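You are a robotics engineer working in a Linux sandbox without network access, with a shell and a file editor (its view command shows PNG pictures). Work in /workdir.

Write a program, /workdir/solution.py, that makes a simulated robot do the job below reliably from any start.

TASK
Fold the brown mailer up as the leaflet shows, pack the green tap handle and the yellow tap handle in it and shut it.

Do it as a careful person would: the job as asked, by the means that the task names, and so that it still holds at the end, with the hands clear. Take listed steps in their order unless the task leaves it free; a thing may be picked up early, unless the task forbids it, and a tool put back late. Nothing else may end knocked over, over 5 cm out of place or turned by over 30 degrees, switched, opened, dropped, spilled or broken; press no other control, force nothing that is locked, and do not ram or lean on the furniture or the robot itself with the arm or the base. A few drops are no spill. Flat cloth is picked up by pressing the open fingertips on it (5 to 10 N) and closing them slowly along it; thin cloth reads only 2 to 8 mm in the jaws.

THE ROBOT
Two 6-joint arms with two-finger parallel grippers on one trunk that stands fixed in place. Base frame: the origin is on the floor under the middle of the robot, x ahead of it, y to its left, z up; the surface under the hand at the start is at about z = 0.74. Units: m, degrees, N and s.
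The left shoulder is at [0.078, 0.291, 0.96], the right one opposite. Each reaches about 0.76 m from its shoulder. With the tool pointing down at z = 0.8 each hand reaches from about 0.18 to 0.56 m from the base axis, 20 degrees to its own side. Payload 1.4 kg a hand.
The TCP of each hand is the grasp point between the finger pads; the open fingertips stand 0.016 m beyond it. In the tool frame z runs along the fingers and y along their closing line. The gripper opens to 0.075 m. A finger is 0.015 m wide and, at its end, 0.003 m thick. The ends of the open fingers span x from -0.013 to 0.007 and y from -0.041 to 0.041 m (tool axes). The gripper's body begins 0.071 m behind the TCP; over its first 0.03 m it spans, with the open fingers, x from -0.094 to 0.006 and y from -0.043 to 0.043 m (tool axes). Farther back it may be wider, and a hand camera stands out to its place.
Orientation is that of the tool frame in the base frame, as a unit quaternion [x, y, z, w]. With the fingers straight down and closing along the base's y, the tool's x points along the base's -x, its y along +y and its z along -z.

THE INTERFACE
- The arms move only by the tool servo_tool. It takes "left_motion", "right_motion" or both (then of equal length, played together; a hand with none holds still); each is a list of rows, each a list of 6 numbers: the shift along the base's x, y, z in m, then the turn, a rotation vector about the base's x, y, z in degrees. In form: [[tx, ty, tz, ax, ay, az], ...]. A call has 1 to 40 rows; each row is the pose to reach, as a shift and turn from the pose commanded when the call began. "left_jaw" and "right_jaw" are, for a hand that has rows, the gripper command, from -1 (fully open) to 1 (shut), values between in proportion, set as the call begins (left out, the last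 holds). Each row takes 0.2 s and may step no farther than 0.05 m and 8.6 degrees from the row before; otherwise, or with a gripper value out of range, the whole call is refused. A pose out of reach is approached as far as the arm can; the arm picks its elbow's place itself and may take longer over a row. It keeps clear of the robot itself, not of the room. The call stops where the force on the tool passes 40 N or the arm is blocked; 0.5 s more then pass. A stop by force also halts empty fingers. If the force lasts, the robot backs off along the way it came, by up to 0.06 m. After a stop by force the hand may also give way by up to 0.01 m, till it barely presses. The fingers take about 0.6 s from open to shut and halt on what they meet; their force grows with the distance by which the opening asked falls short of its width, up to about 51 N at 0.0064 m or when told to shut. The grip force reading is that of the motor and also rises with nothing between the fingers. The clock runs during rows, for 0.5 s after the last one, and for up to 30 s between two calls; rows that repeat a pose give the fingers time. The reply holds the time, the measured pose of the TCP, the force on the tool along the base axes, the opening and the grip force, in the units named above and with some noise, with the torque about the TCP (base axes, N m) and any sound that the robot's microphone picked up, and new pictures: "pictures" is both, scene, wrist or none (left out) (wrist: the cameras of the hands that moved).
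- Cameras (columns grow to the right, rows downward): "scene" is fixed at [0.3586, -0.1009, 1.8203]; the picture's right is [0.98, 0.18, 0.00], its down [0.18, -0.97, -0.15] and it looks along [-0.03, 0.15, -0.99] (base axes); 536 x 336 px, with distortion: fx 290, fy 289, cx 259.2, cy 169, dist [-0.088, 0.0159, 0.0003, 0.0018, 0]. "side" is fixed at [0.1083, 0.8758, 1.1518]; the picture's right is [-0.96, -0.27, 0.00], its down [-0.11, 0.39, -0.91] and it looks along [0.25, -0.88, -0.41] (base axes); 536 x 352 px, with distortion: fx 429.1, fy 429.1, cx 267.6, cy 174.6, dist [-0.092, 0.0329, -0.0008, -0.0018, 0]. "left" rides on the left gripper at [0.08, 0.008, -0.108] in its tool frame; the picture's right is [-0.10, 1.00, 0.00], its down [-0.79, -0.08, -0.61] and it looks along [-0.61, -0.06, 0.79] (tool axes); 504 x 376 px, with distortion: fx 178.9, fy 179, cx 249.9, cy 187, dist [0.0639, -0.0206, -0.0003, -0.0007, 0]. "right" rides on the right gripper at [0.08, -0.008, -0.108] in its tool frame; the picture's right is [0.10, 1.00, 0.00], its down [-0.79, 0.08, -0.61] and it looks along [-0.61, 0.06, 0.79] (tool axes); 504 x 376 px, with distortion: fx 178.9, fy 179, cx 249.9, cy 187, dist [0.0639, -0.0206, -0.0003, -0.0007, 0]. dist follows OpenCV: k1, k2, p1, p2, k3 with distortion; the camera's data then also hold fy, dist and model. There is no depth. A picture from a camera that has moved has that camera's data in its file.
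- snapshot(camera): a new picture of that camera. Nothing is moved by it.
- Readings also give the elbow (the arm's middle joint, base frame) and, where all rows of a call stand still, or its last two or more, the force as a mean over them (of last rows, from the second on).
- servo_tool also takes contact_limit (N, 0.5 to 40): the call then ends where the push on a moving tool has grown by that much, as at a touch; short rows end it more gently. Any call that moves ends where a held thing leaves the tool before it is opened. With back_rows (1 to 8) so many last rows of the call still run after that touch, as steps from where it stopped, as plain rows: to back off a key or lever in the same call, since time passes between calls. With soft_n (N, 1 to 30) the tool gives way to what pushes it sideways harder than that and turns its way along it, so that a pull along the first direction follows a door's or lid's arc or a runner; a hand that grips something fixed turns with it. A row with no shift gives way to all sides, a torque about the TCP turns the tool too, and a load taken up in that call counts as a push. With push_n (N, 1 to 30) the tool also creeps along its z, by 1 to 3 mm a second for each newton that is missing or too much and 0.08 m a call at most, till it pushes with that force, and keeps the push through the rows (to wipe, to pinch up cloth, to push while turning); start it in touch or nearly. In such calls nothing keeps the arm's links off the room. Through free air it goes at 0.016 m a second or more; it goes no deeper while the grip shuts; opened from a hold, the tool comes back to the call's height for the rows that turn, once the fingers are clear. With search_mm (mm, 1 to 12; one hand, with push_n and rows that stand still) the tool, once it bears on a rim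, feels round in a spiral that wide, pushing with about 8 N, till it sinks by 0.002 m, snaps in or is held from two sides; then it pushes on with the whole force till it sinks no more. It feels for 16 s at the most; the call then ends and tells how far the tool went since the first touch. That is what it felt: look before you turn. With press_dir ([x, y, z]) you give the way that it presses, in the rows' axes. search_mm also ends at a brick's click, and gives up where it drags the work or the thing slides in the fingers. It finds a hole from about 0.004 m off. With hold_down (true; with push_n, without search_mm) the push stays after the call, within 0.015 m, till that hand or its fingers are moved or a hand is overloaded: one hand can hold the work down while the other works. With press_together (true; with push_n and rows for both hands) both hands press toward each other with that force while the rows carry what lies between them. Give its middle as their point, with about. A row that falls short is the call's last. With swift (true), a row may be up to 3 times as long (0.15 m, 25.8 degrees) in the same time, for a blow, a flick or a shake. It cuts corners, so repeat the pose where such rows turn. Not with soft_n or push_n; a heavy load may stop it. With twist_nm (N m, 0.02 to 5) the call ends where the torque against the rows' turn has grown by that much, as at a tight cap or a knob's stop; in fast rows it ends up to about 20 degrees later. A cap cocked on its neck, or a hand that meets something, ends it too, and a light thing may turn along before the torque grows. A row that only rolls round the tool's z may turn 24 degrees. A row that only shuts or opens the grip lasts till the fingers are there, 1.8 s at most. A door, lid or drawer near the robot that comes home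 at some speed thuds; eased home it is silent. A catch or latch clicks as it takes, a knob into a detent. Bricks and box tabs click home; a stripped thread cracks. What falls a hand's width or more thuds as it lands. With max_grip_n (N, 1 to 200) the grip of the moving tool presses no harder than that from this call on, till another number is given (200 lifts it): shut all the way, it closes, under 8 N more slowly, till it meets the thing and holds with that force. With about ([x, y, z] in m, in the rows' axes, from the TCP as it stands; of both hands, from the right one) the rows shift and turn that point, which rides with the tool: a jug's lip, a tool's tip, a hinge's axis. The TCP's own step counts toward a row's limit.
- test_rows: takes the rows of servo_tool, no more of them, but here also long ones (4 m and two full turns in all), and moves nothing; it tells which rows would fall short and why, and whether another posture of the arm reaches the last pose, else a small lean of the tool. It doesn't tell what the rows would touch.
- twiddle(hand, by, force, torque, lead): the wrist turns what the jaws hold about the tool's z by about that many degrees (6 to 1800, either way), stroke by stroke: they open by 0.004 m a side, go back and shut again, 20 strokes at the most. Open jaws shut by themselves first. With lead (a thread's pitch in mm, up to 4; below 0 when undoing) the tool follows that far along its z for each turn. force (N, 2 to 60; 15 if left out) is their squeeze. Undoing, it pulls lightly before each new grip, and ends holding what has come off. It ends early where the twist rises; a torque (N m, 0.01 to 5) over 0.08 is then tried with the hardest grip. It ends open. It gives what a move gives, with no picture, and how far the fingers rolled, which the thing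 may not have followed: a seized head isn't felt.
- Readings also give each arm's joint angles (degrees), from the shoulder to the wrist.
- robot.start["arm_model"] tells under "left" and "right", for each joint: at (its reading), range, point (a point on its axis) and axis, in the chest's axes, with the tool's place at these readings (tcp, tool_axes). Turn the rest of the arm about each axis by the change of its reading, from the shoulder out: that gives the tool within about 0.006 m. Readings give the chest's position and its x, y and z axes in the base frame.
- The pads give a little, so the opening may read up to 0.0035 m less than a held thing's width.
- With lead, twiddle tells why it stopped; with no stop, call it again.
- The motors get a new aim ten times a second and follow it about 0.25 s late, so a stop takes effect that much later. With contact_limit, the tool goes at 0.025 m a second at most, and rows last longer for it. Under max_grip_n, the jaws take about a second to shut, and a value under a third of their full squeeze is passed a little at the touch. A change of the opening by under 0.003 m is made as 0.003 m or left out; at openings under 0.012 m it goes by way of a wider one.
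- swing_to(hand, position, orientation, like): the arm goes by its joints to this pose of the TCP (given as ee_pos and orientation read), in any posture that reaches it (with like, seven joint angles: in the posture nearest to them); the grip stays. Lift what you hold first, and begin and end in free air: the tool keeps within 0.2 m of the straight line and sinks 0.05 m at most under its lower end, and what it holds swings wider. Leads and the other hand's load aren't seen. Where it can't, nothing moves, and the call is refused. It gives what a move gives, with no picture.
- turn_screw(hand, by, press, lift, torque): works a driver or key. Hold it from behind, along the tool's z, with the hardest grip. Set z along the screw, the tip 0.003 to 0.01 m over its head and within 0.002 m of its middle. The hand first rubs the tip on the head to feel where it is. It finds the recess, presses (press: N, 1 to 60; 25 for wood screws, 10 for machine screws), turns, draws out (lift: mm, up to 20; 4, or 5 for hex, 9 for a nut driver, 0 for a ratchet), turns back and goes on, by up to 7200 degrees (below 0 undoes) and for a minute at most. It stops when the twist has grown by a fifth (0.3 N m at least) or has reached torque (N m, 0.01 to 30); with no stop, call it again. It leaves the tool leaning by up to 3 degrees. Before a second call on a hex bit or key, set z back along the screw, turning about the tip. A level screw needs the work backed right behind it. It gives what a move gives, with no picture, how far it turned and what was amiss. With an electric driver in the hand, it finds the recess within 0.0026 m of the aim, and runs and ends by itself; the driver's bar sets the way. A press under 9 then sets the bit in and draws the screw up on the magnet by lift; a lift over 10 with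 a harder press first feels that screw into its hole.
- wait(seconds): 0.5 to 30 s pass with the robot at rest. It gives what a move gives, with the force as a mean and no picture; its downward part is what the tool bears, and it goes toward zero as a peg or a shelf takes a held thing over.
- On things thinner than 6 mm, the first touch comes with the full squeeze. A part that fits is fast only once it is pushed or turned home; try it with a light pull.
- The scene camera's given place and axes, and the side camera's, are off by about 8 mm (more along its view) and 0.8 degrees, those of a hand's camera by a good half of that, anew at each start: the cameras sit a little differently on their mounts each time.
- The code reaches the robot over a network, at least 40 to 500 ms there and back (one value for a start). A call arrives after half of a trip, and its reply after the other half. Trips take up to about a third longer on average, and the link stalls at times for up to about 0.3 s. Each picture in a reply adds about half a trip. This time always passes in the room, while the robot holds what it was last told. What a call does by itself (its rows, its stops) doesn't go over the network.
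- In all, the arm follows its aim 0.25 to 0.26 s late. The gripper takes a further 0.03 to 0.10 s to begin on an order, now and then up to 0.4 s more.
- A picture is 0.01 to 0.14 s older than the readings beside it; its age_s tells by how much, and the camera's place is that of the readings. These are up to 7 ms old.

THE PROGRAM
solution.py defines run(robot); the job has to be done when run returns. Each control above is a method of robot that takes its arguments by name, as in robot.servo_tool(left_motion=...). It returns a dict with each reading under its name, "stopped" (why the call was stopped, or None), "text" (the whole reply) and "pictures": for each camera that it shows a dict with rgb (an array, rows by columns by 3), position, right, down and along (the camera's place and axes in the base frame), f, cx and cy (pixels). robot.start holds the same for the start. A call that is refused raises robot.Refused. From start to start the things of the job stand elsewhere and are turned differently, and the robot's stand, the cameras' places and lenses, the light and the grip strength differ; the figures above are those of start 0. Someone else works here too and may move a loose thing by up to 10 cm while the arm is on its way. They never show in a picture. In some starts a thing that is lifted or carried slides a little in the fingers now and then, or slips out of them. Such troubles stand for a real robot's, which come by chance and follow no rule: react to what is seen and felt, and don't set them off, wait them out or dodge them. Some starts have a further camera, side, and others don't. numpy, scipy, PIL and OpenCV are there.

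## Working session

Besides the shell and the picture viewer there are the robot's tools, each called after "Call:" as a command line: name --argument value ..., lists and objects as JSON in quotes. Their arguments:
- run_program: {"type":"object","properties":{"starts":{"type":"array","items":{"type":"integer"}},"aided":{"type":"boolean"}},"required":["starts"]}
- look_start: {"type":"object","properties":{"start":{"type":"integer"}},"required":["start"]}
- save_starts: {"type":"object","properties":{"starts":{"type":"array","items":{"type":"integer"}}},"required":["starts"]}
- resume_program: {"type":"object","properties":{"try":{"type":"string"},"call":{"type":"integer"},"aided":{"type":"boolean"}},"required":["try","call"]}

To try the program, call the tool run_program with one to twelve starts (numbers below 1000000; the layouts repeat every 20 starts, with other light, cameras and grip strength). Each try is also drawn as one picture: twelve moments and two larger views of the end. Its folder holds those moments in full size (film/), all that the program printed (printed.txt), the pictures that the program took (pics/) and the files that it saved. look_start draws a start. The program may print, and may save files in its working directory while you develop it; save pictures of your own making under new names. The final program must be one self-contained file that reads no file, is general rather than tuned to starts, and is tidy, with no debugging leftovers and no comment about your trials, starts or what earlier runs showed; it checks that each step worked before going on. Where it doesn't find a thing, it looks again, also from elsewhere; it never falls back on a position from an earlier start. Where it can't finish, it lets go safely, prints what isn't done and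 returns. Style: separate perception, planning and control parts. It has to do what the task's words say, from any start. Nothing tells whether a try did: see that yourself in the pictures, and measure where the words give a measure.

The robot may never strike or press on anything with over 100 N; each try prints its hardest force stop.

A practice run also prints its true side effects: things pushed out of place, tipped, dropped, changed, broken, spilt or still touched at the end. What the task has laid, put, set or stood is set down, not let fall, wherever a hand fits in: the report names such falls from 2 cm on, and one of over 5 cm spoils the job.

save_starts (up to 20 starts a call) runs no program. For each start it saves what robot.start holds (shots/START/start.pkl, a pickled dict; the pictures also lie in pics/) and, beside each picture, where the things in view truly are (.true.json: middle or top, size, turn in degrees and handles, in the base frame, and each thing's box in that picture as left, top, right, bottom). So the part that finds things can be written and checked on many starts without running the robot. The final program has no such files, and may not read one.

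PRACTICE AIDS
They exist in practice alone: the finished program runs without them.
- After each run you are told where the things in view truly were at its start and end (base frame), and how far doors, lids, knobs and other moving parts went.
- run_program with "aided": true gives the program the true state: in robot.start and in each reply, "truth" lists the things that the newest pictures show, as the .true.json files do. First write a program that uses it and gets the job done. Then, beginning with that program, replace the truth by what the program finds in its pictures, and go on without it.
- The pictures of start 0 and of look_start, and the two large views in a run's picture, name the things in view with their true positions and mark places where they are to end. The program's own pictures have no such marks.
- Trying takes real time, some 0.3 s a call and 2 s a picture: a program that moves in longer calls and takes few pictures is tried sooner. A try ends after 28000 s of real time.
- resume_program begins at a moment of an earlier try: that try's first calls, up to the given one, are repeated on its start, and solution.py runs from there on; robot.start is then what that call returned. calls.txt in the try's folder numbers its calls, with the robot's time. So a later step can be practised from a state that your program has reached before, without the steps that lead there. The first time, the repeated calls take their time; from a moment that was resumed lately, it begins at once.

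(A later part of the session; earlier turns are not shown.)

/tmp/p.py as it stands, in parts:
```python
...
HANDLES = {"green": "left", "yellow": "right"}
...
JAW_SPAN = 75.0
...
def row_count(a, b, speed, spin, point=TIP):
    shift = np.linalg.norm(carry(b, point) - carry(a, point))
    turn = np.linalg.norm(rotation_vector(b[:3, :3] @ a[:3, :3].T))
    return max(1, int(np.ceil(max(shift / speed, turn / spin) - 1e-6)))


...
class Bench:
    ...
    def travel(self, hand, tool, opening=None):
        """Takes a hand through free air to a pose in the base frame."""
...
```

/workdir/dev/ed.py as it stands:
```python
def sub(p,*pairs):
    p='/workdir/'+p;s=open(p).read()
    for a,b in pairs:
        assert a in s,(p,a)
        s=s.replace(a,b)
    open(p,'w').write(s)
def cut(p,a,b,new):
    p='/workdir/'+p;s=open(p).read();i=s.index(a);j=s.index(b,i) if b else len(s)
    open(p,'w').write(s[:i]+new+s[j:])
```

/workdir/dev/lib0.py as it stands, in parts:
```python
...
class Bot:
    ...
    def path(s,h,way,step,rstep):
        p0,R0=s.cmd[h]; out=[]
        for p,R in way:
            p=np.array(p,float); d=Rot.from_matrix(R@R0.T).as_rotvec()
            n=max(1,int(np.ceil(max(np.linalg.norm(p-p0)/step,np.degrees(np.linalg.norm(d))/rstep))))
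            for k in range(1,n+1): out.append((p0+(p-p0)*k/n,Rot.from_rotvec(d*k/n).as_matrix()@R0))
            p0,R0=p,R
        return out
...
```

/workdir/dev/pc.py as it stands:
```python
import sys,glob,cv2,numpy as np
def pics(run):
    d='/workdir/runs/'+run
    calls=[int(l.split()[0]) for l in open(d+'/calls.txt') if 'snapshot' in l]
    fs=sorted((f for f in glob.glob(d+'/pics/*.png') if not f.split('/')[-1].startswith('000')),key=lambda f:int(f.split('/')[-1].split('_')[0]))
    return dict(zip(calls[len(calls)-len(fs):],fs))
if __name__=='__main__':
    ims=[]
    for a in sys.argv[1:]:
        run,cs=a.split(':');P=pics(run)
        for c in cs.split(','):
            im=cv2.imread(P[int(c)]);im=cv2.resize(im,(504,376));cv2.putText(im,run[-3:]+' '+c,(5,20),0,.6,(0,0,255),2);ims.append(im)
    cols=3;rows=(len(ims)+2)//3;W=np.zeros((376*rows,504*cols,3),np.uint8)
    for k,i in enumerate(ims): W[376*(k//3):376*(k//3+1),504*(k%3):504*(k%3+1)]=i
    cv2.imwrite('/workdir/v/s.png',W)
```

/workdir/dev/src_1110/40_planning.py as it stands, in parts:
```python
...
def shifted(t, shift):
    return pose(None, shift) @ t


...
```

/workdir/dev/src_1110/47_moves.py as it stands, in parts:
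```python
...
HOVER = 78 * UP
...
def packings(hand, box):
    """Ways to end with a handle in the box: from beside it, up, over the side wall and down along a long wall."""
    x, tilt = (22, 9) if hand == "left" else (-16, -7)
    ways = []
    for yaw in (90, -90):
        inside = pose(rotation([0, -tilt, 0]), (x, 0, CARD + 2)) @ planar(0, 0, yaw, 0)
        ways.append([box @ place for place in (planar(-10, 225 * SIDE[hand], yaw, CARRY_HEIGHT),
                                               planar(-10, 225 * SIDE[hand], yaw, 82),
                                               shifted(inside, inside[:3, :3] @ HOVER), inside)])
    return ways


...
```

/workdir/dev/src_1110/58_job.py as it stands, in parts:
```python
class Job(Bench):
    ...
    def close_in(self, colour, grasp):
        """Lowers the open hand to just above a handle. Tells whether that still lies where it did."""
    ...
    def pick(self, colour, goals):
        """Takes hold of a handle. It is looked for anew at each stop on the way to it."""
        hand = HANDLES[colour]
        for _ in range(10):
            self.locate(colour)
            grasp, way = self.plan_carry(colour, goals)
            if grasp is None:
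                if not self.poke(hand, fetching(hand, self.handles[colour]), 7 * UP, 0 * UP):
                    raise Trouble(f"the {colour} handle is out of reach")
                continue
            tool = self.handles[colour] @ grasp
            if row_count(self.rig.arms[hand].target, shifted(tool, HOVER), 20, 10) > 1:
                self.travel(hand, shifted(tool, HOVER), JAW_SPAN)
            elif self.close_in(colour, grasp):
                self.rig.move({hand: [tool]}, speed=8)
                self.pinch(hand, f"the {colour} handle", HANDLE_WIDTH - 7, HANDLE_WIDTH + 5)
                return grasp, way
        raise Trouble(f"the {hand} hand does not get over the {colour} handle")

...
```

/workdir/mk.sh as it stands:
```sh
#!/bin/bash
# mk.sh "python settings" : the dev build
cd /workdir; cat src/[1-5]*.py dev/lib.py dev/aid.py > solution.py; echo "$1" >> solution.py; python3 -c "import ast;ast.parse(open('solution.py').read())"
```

Call:
resume_program --try "117_start512" --call 660 --aided true

```text
start 512: the program ran to its end; ended at 1276 s after 90 calls; force stops 0; side effects: none; picture: runs/122_start512/film.png
truly, at the start (base frame, m): brown mailer middle [0.321, 0.099, 0.741], turned -74.0 degrees; green tap handle middle [0.396, 0.378, 0.749], turned -58.0 degrees; brown mailer inside top [0.325, 0.1, 0.743], turned -74.0 degrees; yellow tap handle middle [0.466, -0.211, 0.749], turned 132.0 degrees; brown mailer right front ear middle [0.278, -0.041, 0.741], turned to -0.0 degrees (shut 90.0, open 0.0); brown mailer right outer wall middle [0.359, -0.03, 0.741], turned to -0.0 degrees (shut 90.0, open 0.0); brown mailer right wall top middle [0.368, -0.062, 0.741], turned to -0.0 degrees (shut 90.0, open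 0.0); brown mailer right inner wall middle [0.377, -0.094, 0.741], turned to -0.0 degrees (shut 90.0, open 0.0); brown mailer left outer wall middle [0.284, 0.228, 0.741], turned to -0.0 degrees (shut 90.0, open 0.0); brown mailer front wall middle [0.243, 0.076, 0.741], turned to 0.0 degrees (shut 90.0, open 0.0); brown mailer left wall top middle [0.274, 0.26, 0.741], turned to -0.0 degrees (shut 90.0, open 0.0); brown mailer left back ear middle [0.364, 0.239, 0.741], turned to 0.0 degrees (shut 90.0, open 0.0); brown mailer left inner wall middle [0.265, 0.292, 0.741], turned to -0.0 degrees (shut 90.0, open 0.0); brown mailer left front ear middle [0.21, 0.194, 0.741], turned to -0.0 degrees (shut 90.0, open 0.0); brown mailer right back ear middle [0.433, 0.004, 0.741], turned to 0.0 degrees (shut 90.0, open 0.0); brown mailer left lid wing middle [0.445, 0.254, 0.741], turned to 0.0 degrees (shut 90.0, open 0.0)
truly, at the end (base frame, m): brown mailer middle [0.437, 0.013, 0.741], turned -89.0 degrees; green tap handle middle [0.457, 0.012, 0.752], turned -89.0 degrees; brown mailer inside top [0.441, 0.013, 0.743], turned -89.0 degrees; yellow tap handle middle [0.422, 0.014, 0.76], turned -90.0 degrees; brown mailer right lid wing middle [0.514, -0.099, 0.847], turned to 20.5 degrees (shut 90.0, open 0.0); brown mailer right wall top middle [0.438, -0.088, 0.802], turned to 91.0 degrees (shut 90.0, open 0.0); brown mailer right outer wall middle [0.438, -0.091, 0.772], turned to 89.5 degrees (shut 90.0, open 0.0); brown mailer right inner wall middle [0.438, -0.084, 0.773], turned to 88.3 degrees (shut 90.0, open 0.0); brown mailer right back ear middle [0.468, -0.087, 0.771], turned to 89.4 degrees (shut 90.0, open 0.0); brown mailer right front ear middle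 [0.409, -0.088, 0.771], turned to 89.4 degrees (shut 90.0, open 0.0); brown mailer lid middle [0.519, 0.014, 0.843], turned to -35.5 degrees (shut 90.0, open 0.0); brown mailer tuck flap middle [0.564, 0.014, 0.905], turned to 0.3 degrees (shut 90.0, open 0.0); brown mailer back wall middle [0.489, 0.013, 0.772], turned to 89.2 degrees (shut 90.0, open 0.0); brown mailer front wall middle [0.385, 0.012, 0.772], turned to 89.3 degrees (shut 90.0, open 0.0); leaflet middle [0.709, -0.079, 0.873], turned -88.0 degrees; brown mailer left wall top middle [0.435, 0.113, 0.802], turned to 91.8 degrees (shut 90.0, open 0.0)
truly, parts that move: brown mailer right front ear turns from 90 (shut) to 0 (open) degrees: -0 at the start, -11.1 to 166.3 on the way, 89.4 at the end; brown mailer right outer wall turns from 90 (shut) to 0 (open) degrees: -0 at the start, -0 to 90.4 on the way, 89.5 at the end; brown mailer right wall top turns from 90 (shut) to 0 (open) degrees: -0 at the start, -0.1 to 99.6 on the way, 91 at the end; brown mailer right inner wall turns from 90 (shut) to 0 (open) degrees: -0 at the start, -0.5 to 111.5 on the way, 88.3 at the end; brown mailer left outer wall turns from 90 (shut) to 0 (open) degrees: -0 at the start, -0 to 90.4 on the way, 89.5 at the end; brown mailer front wall turns from 90 (shut) to 0 (open) degrees: 0 at the start, 0 to 140.3 on the way, 89.3 at the end; brown mailer left wall top turns from 90 (shut) to 0 (open) degrees: -0 at the start, -0.1 to 99.3 on the way, 91.8 at the end; brown mailer left back ear turns from 90 (shut) to 0 (open) degrees: 0 at the start, -31 to 165.8 on the way, 89.4 at the end
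END t 1275.3
```

```bash
cd /workdir; grep "^  c" runs/121_start512/log.txt
```

```text
grep: runs/121_start512/log.txt: No such file or directory
```

```bash
cd /workdir; grep "^  c[0-9]" runs/122_start512/log.txt;  python3 dev/pc.py 122_start512:$(grep "^  c[0-9]* r" runs/122_start512/log.txt | awk '{printf "%s%s",s,substr($1,2);s=","}')
```

```text
  c684 l [  5.1 -16.5  84.8] m [3.9 0.8 2.1] o36 box [0.7 0.7 0.6] [('g', [2.0, -2.0, 85.0]), ('y', [-48.0, -433.0, 9.0])]
  c688 l [  5.7 -15.9  86.3] m [3.2 0.9 0.7] o36 box [0.7 0.7 0.6] [('g', [3.0, -1.0, 86.0]), ('y', [-48.0, -433.0, 9.0])]
  c695 l [ 21.8 -17.9  15.4] m [-0.6  2.9 -5.5] o36 box [0.7 0.7 0.6] [('g', [19.0, -2.0, 15.0]), ('y', [-48.0, -433.0, 9.0])]
  c699 l [ 11.1 -16.4  88.7] m [-2.1  1.3 -1.7] o42 box [0.7 0.7 0.6] [('g', [20.0, -1.0, 12.0]), ('y', [-48.0, -433.0, 9.0])]
  c730 r [-6.7 -9.6 88. ] m [ 0.8 -0.  -0.3] o36 box [0.7 0.6 0.7] [('g', [20.0, -1.0, 12.0]), ('y', [-8.0, 3.0, 90.0])]
  c734 r [-5.9 -9.9 88.4] m [ 0.   0.1 -0.7] o36 box [0.7 0.6 0.7] [('g', [20.0, -1.0, 12.0]), ('y', [-7.0, 2.0, 90.0])]
  c741 r [-12.6  -9.9  28.9] m [ -2.7  -0.3 -18.7] o36 box [0.7 0.6 0.7] [('g', [20.0, -1.0, 12.0]), ('y', [-12.0, 1.0, 32.0])]
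  c745 r [-7.2 -9.8 80.9] m [ 1.4 -0.4  6.8] o42 box [0.7 0.6 0.7] [('g', [20.0, -1.0, 12.0]), ('y', [-15.0, 1.0, 20.0])]
```

View /workdir/v/s.png

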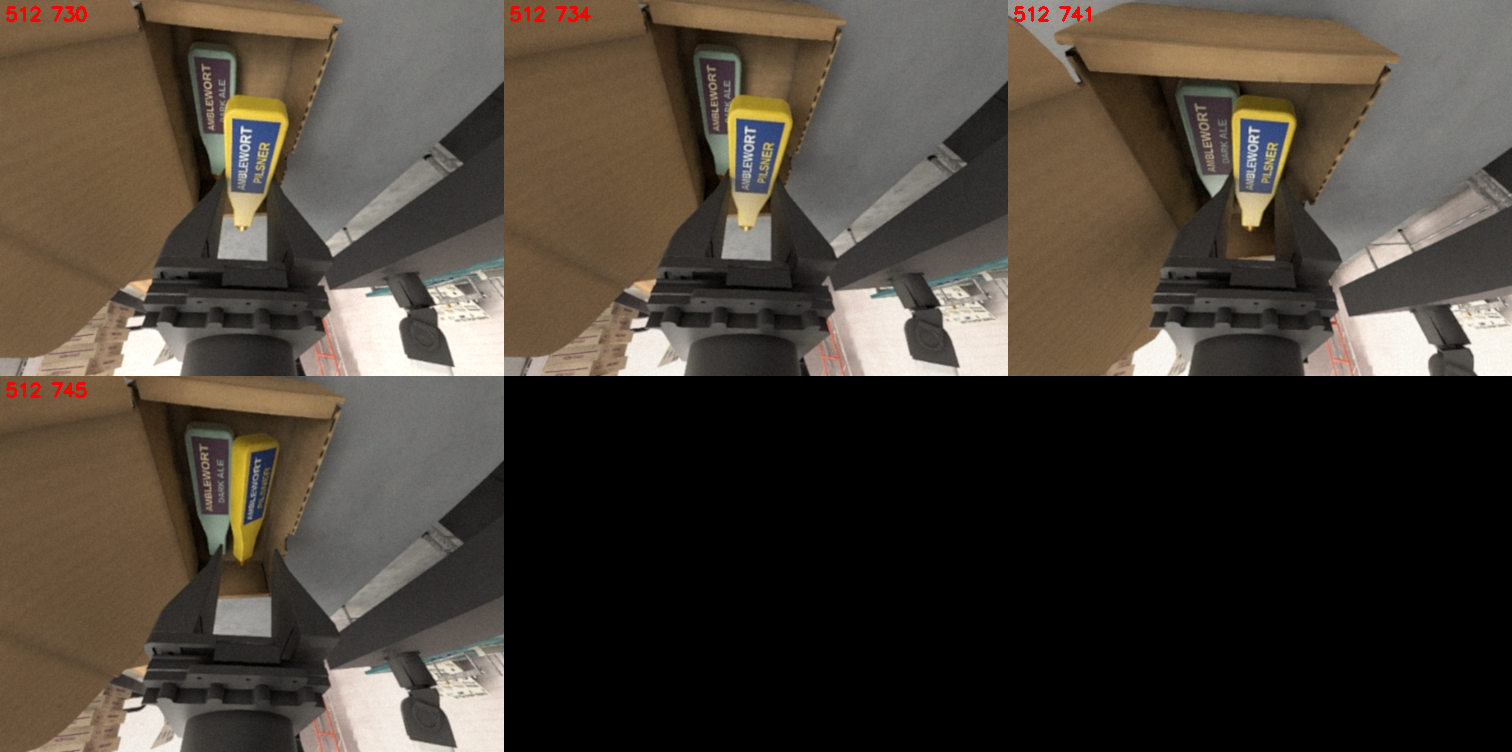

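```bash
cd /workdir; python3 - <<'EOF'
import sys;sys.path.insert(0,'dev')
from ed import *
sub('src/47_moves.py',("""    x, tilt = (22, 9) if hand == "left" else (-16, -7)
""","""    x, tilt, slant = (22, 9, -12) if hand == "left" else (-22, -10, 1)
"""),("shifted(inside, inside[:3, :3] @ HOVER), inside)])","shifted(inside, HOVER + (slant, 0, 0)), inside)])"))
EOF
./mk.sh "UNTIL=11;RESUME=('117_start512',10);TRACE=('move_handle',);Aided.peek=pack_peek"
```

```text
(no output)
```

Call:
resume_program --try "117_start512" --call 660 --aided true

```text
start 512: the program ran to its end; ended at 1275 s after 90 calls; force stops 0; side effects: none; picture: runs/123_start512/film.png
truly, at the start (base frame, m): brown mailer middle [0.321, 0.099, 0.741], turned -74.0 degrees; green tap handle middle [0.396, 0.378, 0.749], turned -58.0 degrees; brown mailer inside top [0.325, 0.1, 0.743], turned -74.0 degrees; yellow tap handle middle [0.466, -0.211, 0.749], turned 132.0 degrees; brown mailer right front ear middle [0.278, -0.041, 0.741], turned to -0.0 degrees (shut 90.0, open 0.0); brown mailer right outer wall middle [0.359, -0.03, 0.741], turned to -0.0 degrees (shut 90.0, open 0.0); brown mailer right wall top middle [0.368, -0.062, 0.741], turned to -0.0 degrees (shut 90.0, open 0.0); brown mailer right inner wall middle [0.377, -0.094, 0.741], turned to -0.0 degrees (shut 90.0, open 0.0); brown mailer left outer wall middle [0.284, 0.228, 0.741], turned to -0.0 degrees (shut 90.0, open 0.0); brown mailer front wall middle [0.243, 0.076, 0.741], turned to 0.0 degrees (shut 90.0, open 0.0); brown mailer left wall top middle [0.274, 0.26, 0.741], turned to -0.0 degrees (shut 90.0, open 0.0); brown mailer left back ear middle [0.364, 0.239, 0.741],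 turned to 0.0 degrees (shut 90.0, open 0.0); brown mailer left inner wall middle [0.265, 0.292, 0.741], turned to -0.0 degrees (shut 90.0, open 0.0); brown mailer left front ear middle [0.21, 0.194, 0.741], turned to -0.0 degrees (shut 90.0, open 0.0); brown mailer right back ear middle [0.433, 0.004, 0.741], turned to 0.0 degrees (shut 90.0, open 0.0); brown mailer left lid wing middle [0.445, 0.254, 0.741], turned to 0.0 degrees (shut 90.0, open 0.0)
truly, at the end (base frame, m): brown mailer middle [0.436, 0.013, 0.741], turned -89.0 degrees; green tap handle middle [0.462, 0.015, 0.752], turned -88.0 degrees; brown mailer inside top [0.44, 0.013, 0.743], turned -89.0 degrees; yellow tap handle middle [0.414, 0.014, 0.752], turned -89.0 degrees; brown mailer right lid wing middle [0.514, -0.099, 0.847], turned to 20.5 degrees (shut 90.0, open 0.0); brown mailer right wall top middle [0.438, -0.088, 0.802], turned to 91.0 degrees (shut 90.0, open 0.0); brown mailer right outer wall middle [0.438, -0.091, 0.772], turned to 89.5 degrees (shut 90.0, open 0.0); brown mailer right inner wall middle [0.438, -0.084, 0.773], turned to 88.3 degrees (shut 90.0, open 0.0); brown mailer lid middle [0.518, 0.014, 0.843], turned to -35.5 degrees (shut 90.0, open 0.0); brown mailer tuck flap middle [0.564, 0.015, 0.905], turned to 0.3 degrees (shut 90.0, open 0.0); brown mailer back wall middle [0.488, 0.013, 0.772], turned to 89.2 degrees (shut 90.0, open 0.0); brown mailer front wall middle [0.385, 0.012, 0.772], turned to 89.3 degrees (shut 90.0, open 0.0); leaflet middle [0.709, -0.079, 0.873], turned -88.0 degrees; brown mailer left wall top middle [0.435, 0.113, 0.802], turned to 91.8 degrees (shut 90.0, open 0.0); brown mailer left lid wing middle [0.517, 0.128, 0.843],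 turned to 0.1 degrees (shut 90.0, open 0.0); brown mailer left inner wall middle [0.435, 0.109, 0.773], turned to 87.5 degrees (shut 90.0, open 0.0)
truly, parts that move: brown mailer right front ear turns from 90 (shut) to 0 (open) degrees: -0 at the start, -0 to 89.4 on the way, 89.4 at the end; brown mailer right outer wall turns from 90 (shut) to 0 (open) degrees: -0 at the start, -0 to 89.5 on the way, 89.5 at the end; brown mailer right wall top turns from 90 (shut) to 0 (open) degrees: -0 at the start, -0 to 91 on the way, 91 at the end; brown mailer right inner wall turns from 90 (shut) to 0 (open) degrees: -0 at the start, -0 to 88.3 on the way, 88.3 at the end; brown mailer left outer wall turns from 90 (shut) to 0 (open) degrees: -0 at the start, -0 to 89.5 on the way, 89.5 at the end; brown mailer front wall turns from 90 (shut) to 0 (open) degrees: 0 at the start, 0 to 89.3 on the way, 89.3 at the end; brown mailer left wall top turns from 90 (shut) to 0 (open) degrees: -0 at the start, -0 to 91.8 on the way, 91.8 at the end; brown mailer left back ear turns from 90 (shut) to 0 (open) degrees: 0 at the start, 0 to 89.4 on the way, 89.4 at the end
END t 1274.7
```

```bash
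cd /workdir; grep "^  c[0-9]" $(ls -d runs/*_start512 | tail -1)/log.txt
```

```text
  c684 l [  7.7 -16.5  86.1] m [1.5 2.1 1.8] o36 box [0.6 0.7 0.7] [('g', [5.0, -2.0, 86.0]), ('y', [-48.0, -433.0, 9.0])]
  c688 l [  7.7 -15.   86.1] m [1.5 0.8 1.9] o36 box [0.6 0.7 0.7] [('g', [5.0, -1.0, 86.0]), ('y', [-48.0, -433.0, 9.0])]
  c695 l [ 21.  -14.2  14.9] m [ 0.2  0.7 -5. ] o36 box [0.6 0.7 0.7] [('g', [18.0, 1.0, 15.0]), ('y', [-48.0, -433.0, 9.0])]
  c699 l [ 11.7 -15.3  89.4] m [-2.7  1.8 -2.4] o42 box [0.6 0.7 0.7] [('g', [19.0, 2.0, 12.0]), ('y', [-48.0, -433.0, 9.0])]
  c730 r [-21.1  -8.6  88.8] m [ 1.   0.7 -0.6] o36 box [0.5 0.7 0.7] [('g', [19.0, 2.0, 12.0]), ('y', [-21.0, 2.0, 89.0])]
  c734 r [-19.8  -8.   91.6] m [-0.3  0.1 -3.4] o36 box [0.5 0.7 0.7] [('g', [19.0, 2.0, 12.0]), ('y', [-20.0, 4.0, 93.0])]
  c741 r [-20.9  -9.3  14.2] m [-0.2  0.5 -4. ] o36 box [0.5 0.7 0.7] [('g', [20.0, 2.0, 12.0]), ('y', [-22.0, 1.0, 15.0])]
  c745 r [-7.4 -6.5 90.3] m [-0.1 -2.3 -3.3] o42 box [-0.5  0.7  0.7] [('g', [26.0, 2.0, 12.0]), ('y', [-22.0, 1.0, 12.0])]
```

```bash
cd /workdir; python3 - <<'EOF'
import sys;sys.path.insert(0,'dev')
from ed import *
sub('src/58_job.py',('''        """Takes hold of a handle. It is looked for anew at each stop on the way to it."""
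        hand = HANDLES[colour]
        for _ in range(10):
''','''        """Takes hold of a handle. It is looked for anew at each stop on the way to it, and if it never shows
        from above, the hand goes by the last look from elsewhere."""
        hand = HANDLES[colour]
        for count in range(10):
'''),('''            if row_count(self.rig.arms[hand].target, shifted(tool, HOVER), 20, 10) > 1:
                self.travel(hand, shifted(tool, HOVER), JAW_SPAN)
            elif self.close_in(colour, grasp):
''','''            above = row_count(self.rig.arms[hand].target, shifted(tool, HOVER), 20, 10) == 1
            if not above:
                self.travel(hand, shifted(tool, HOVER), JAW_SPAN)
            if (above or count > 6) and self.close_in(colour, grasp):
'''))
EOF
grep -n "def row_count" -A8 src/*.py; cat src/[1-5]*.py > /tmp/p.py; python3 dev/unused.py /tmp/p.py; cp /tmp/p.py solution.py
```

```text
src/40_planning.py:38:def row_count(a, b, speed, spin, point=TIP):
src/40_planning.py-39-    shift = np.linalg.norm(carry(b, point) - carry(a, point))
src/40_planning.py-40-    turn = np.linalg.norm(rotation_vector(b[:3, :3] @ a[:3, :3].T))
src/40_planning.py-41-    return max(1, int(np.ceil(max(shift / speed, turn / spin) - 1e-6)))
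src/40_planning.py-42-
src/40_planning.py-43-
src/40_planning.py-44-def subdivide(start, path, speed, spin):
src/40_planning.py-45-    """The path in steps of one row, with the fingertips on straight lines."""
src/40_planning.py-46-    steps = []
unused ['run']
twice []
attrs []
long []
```

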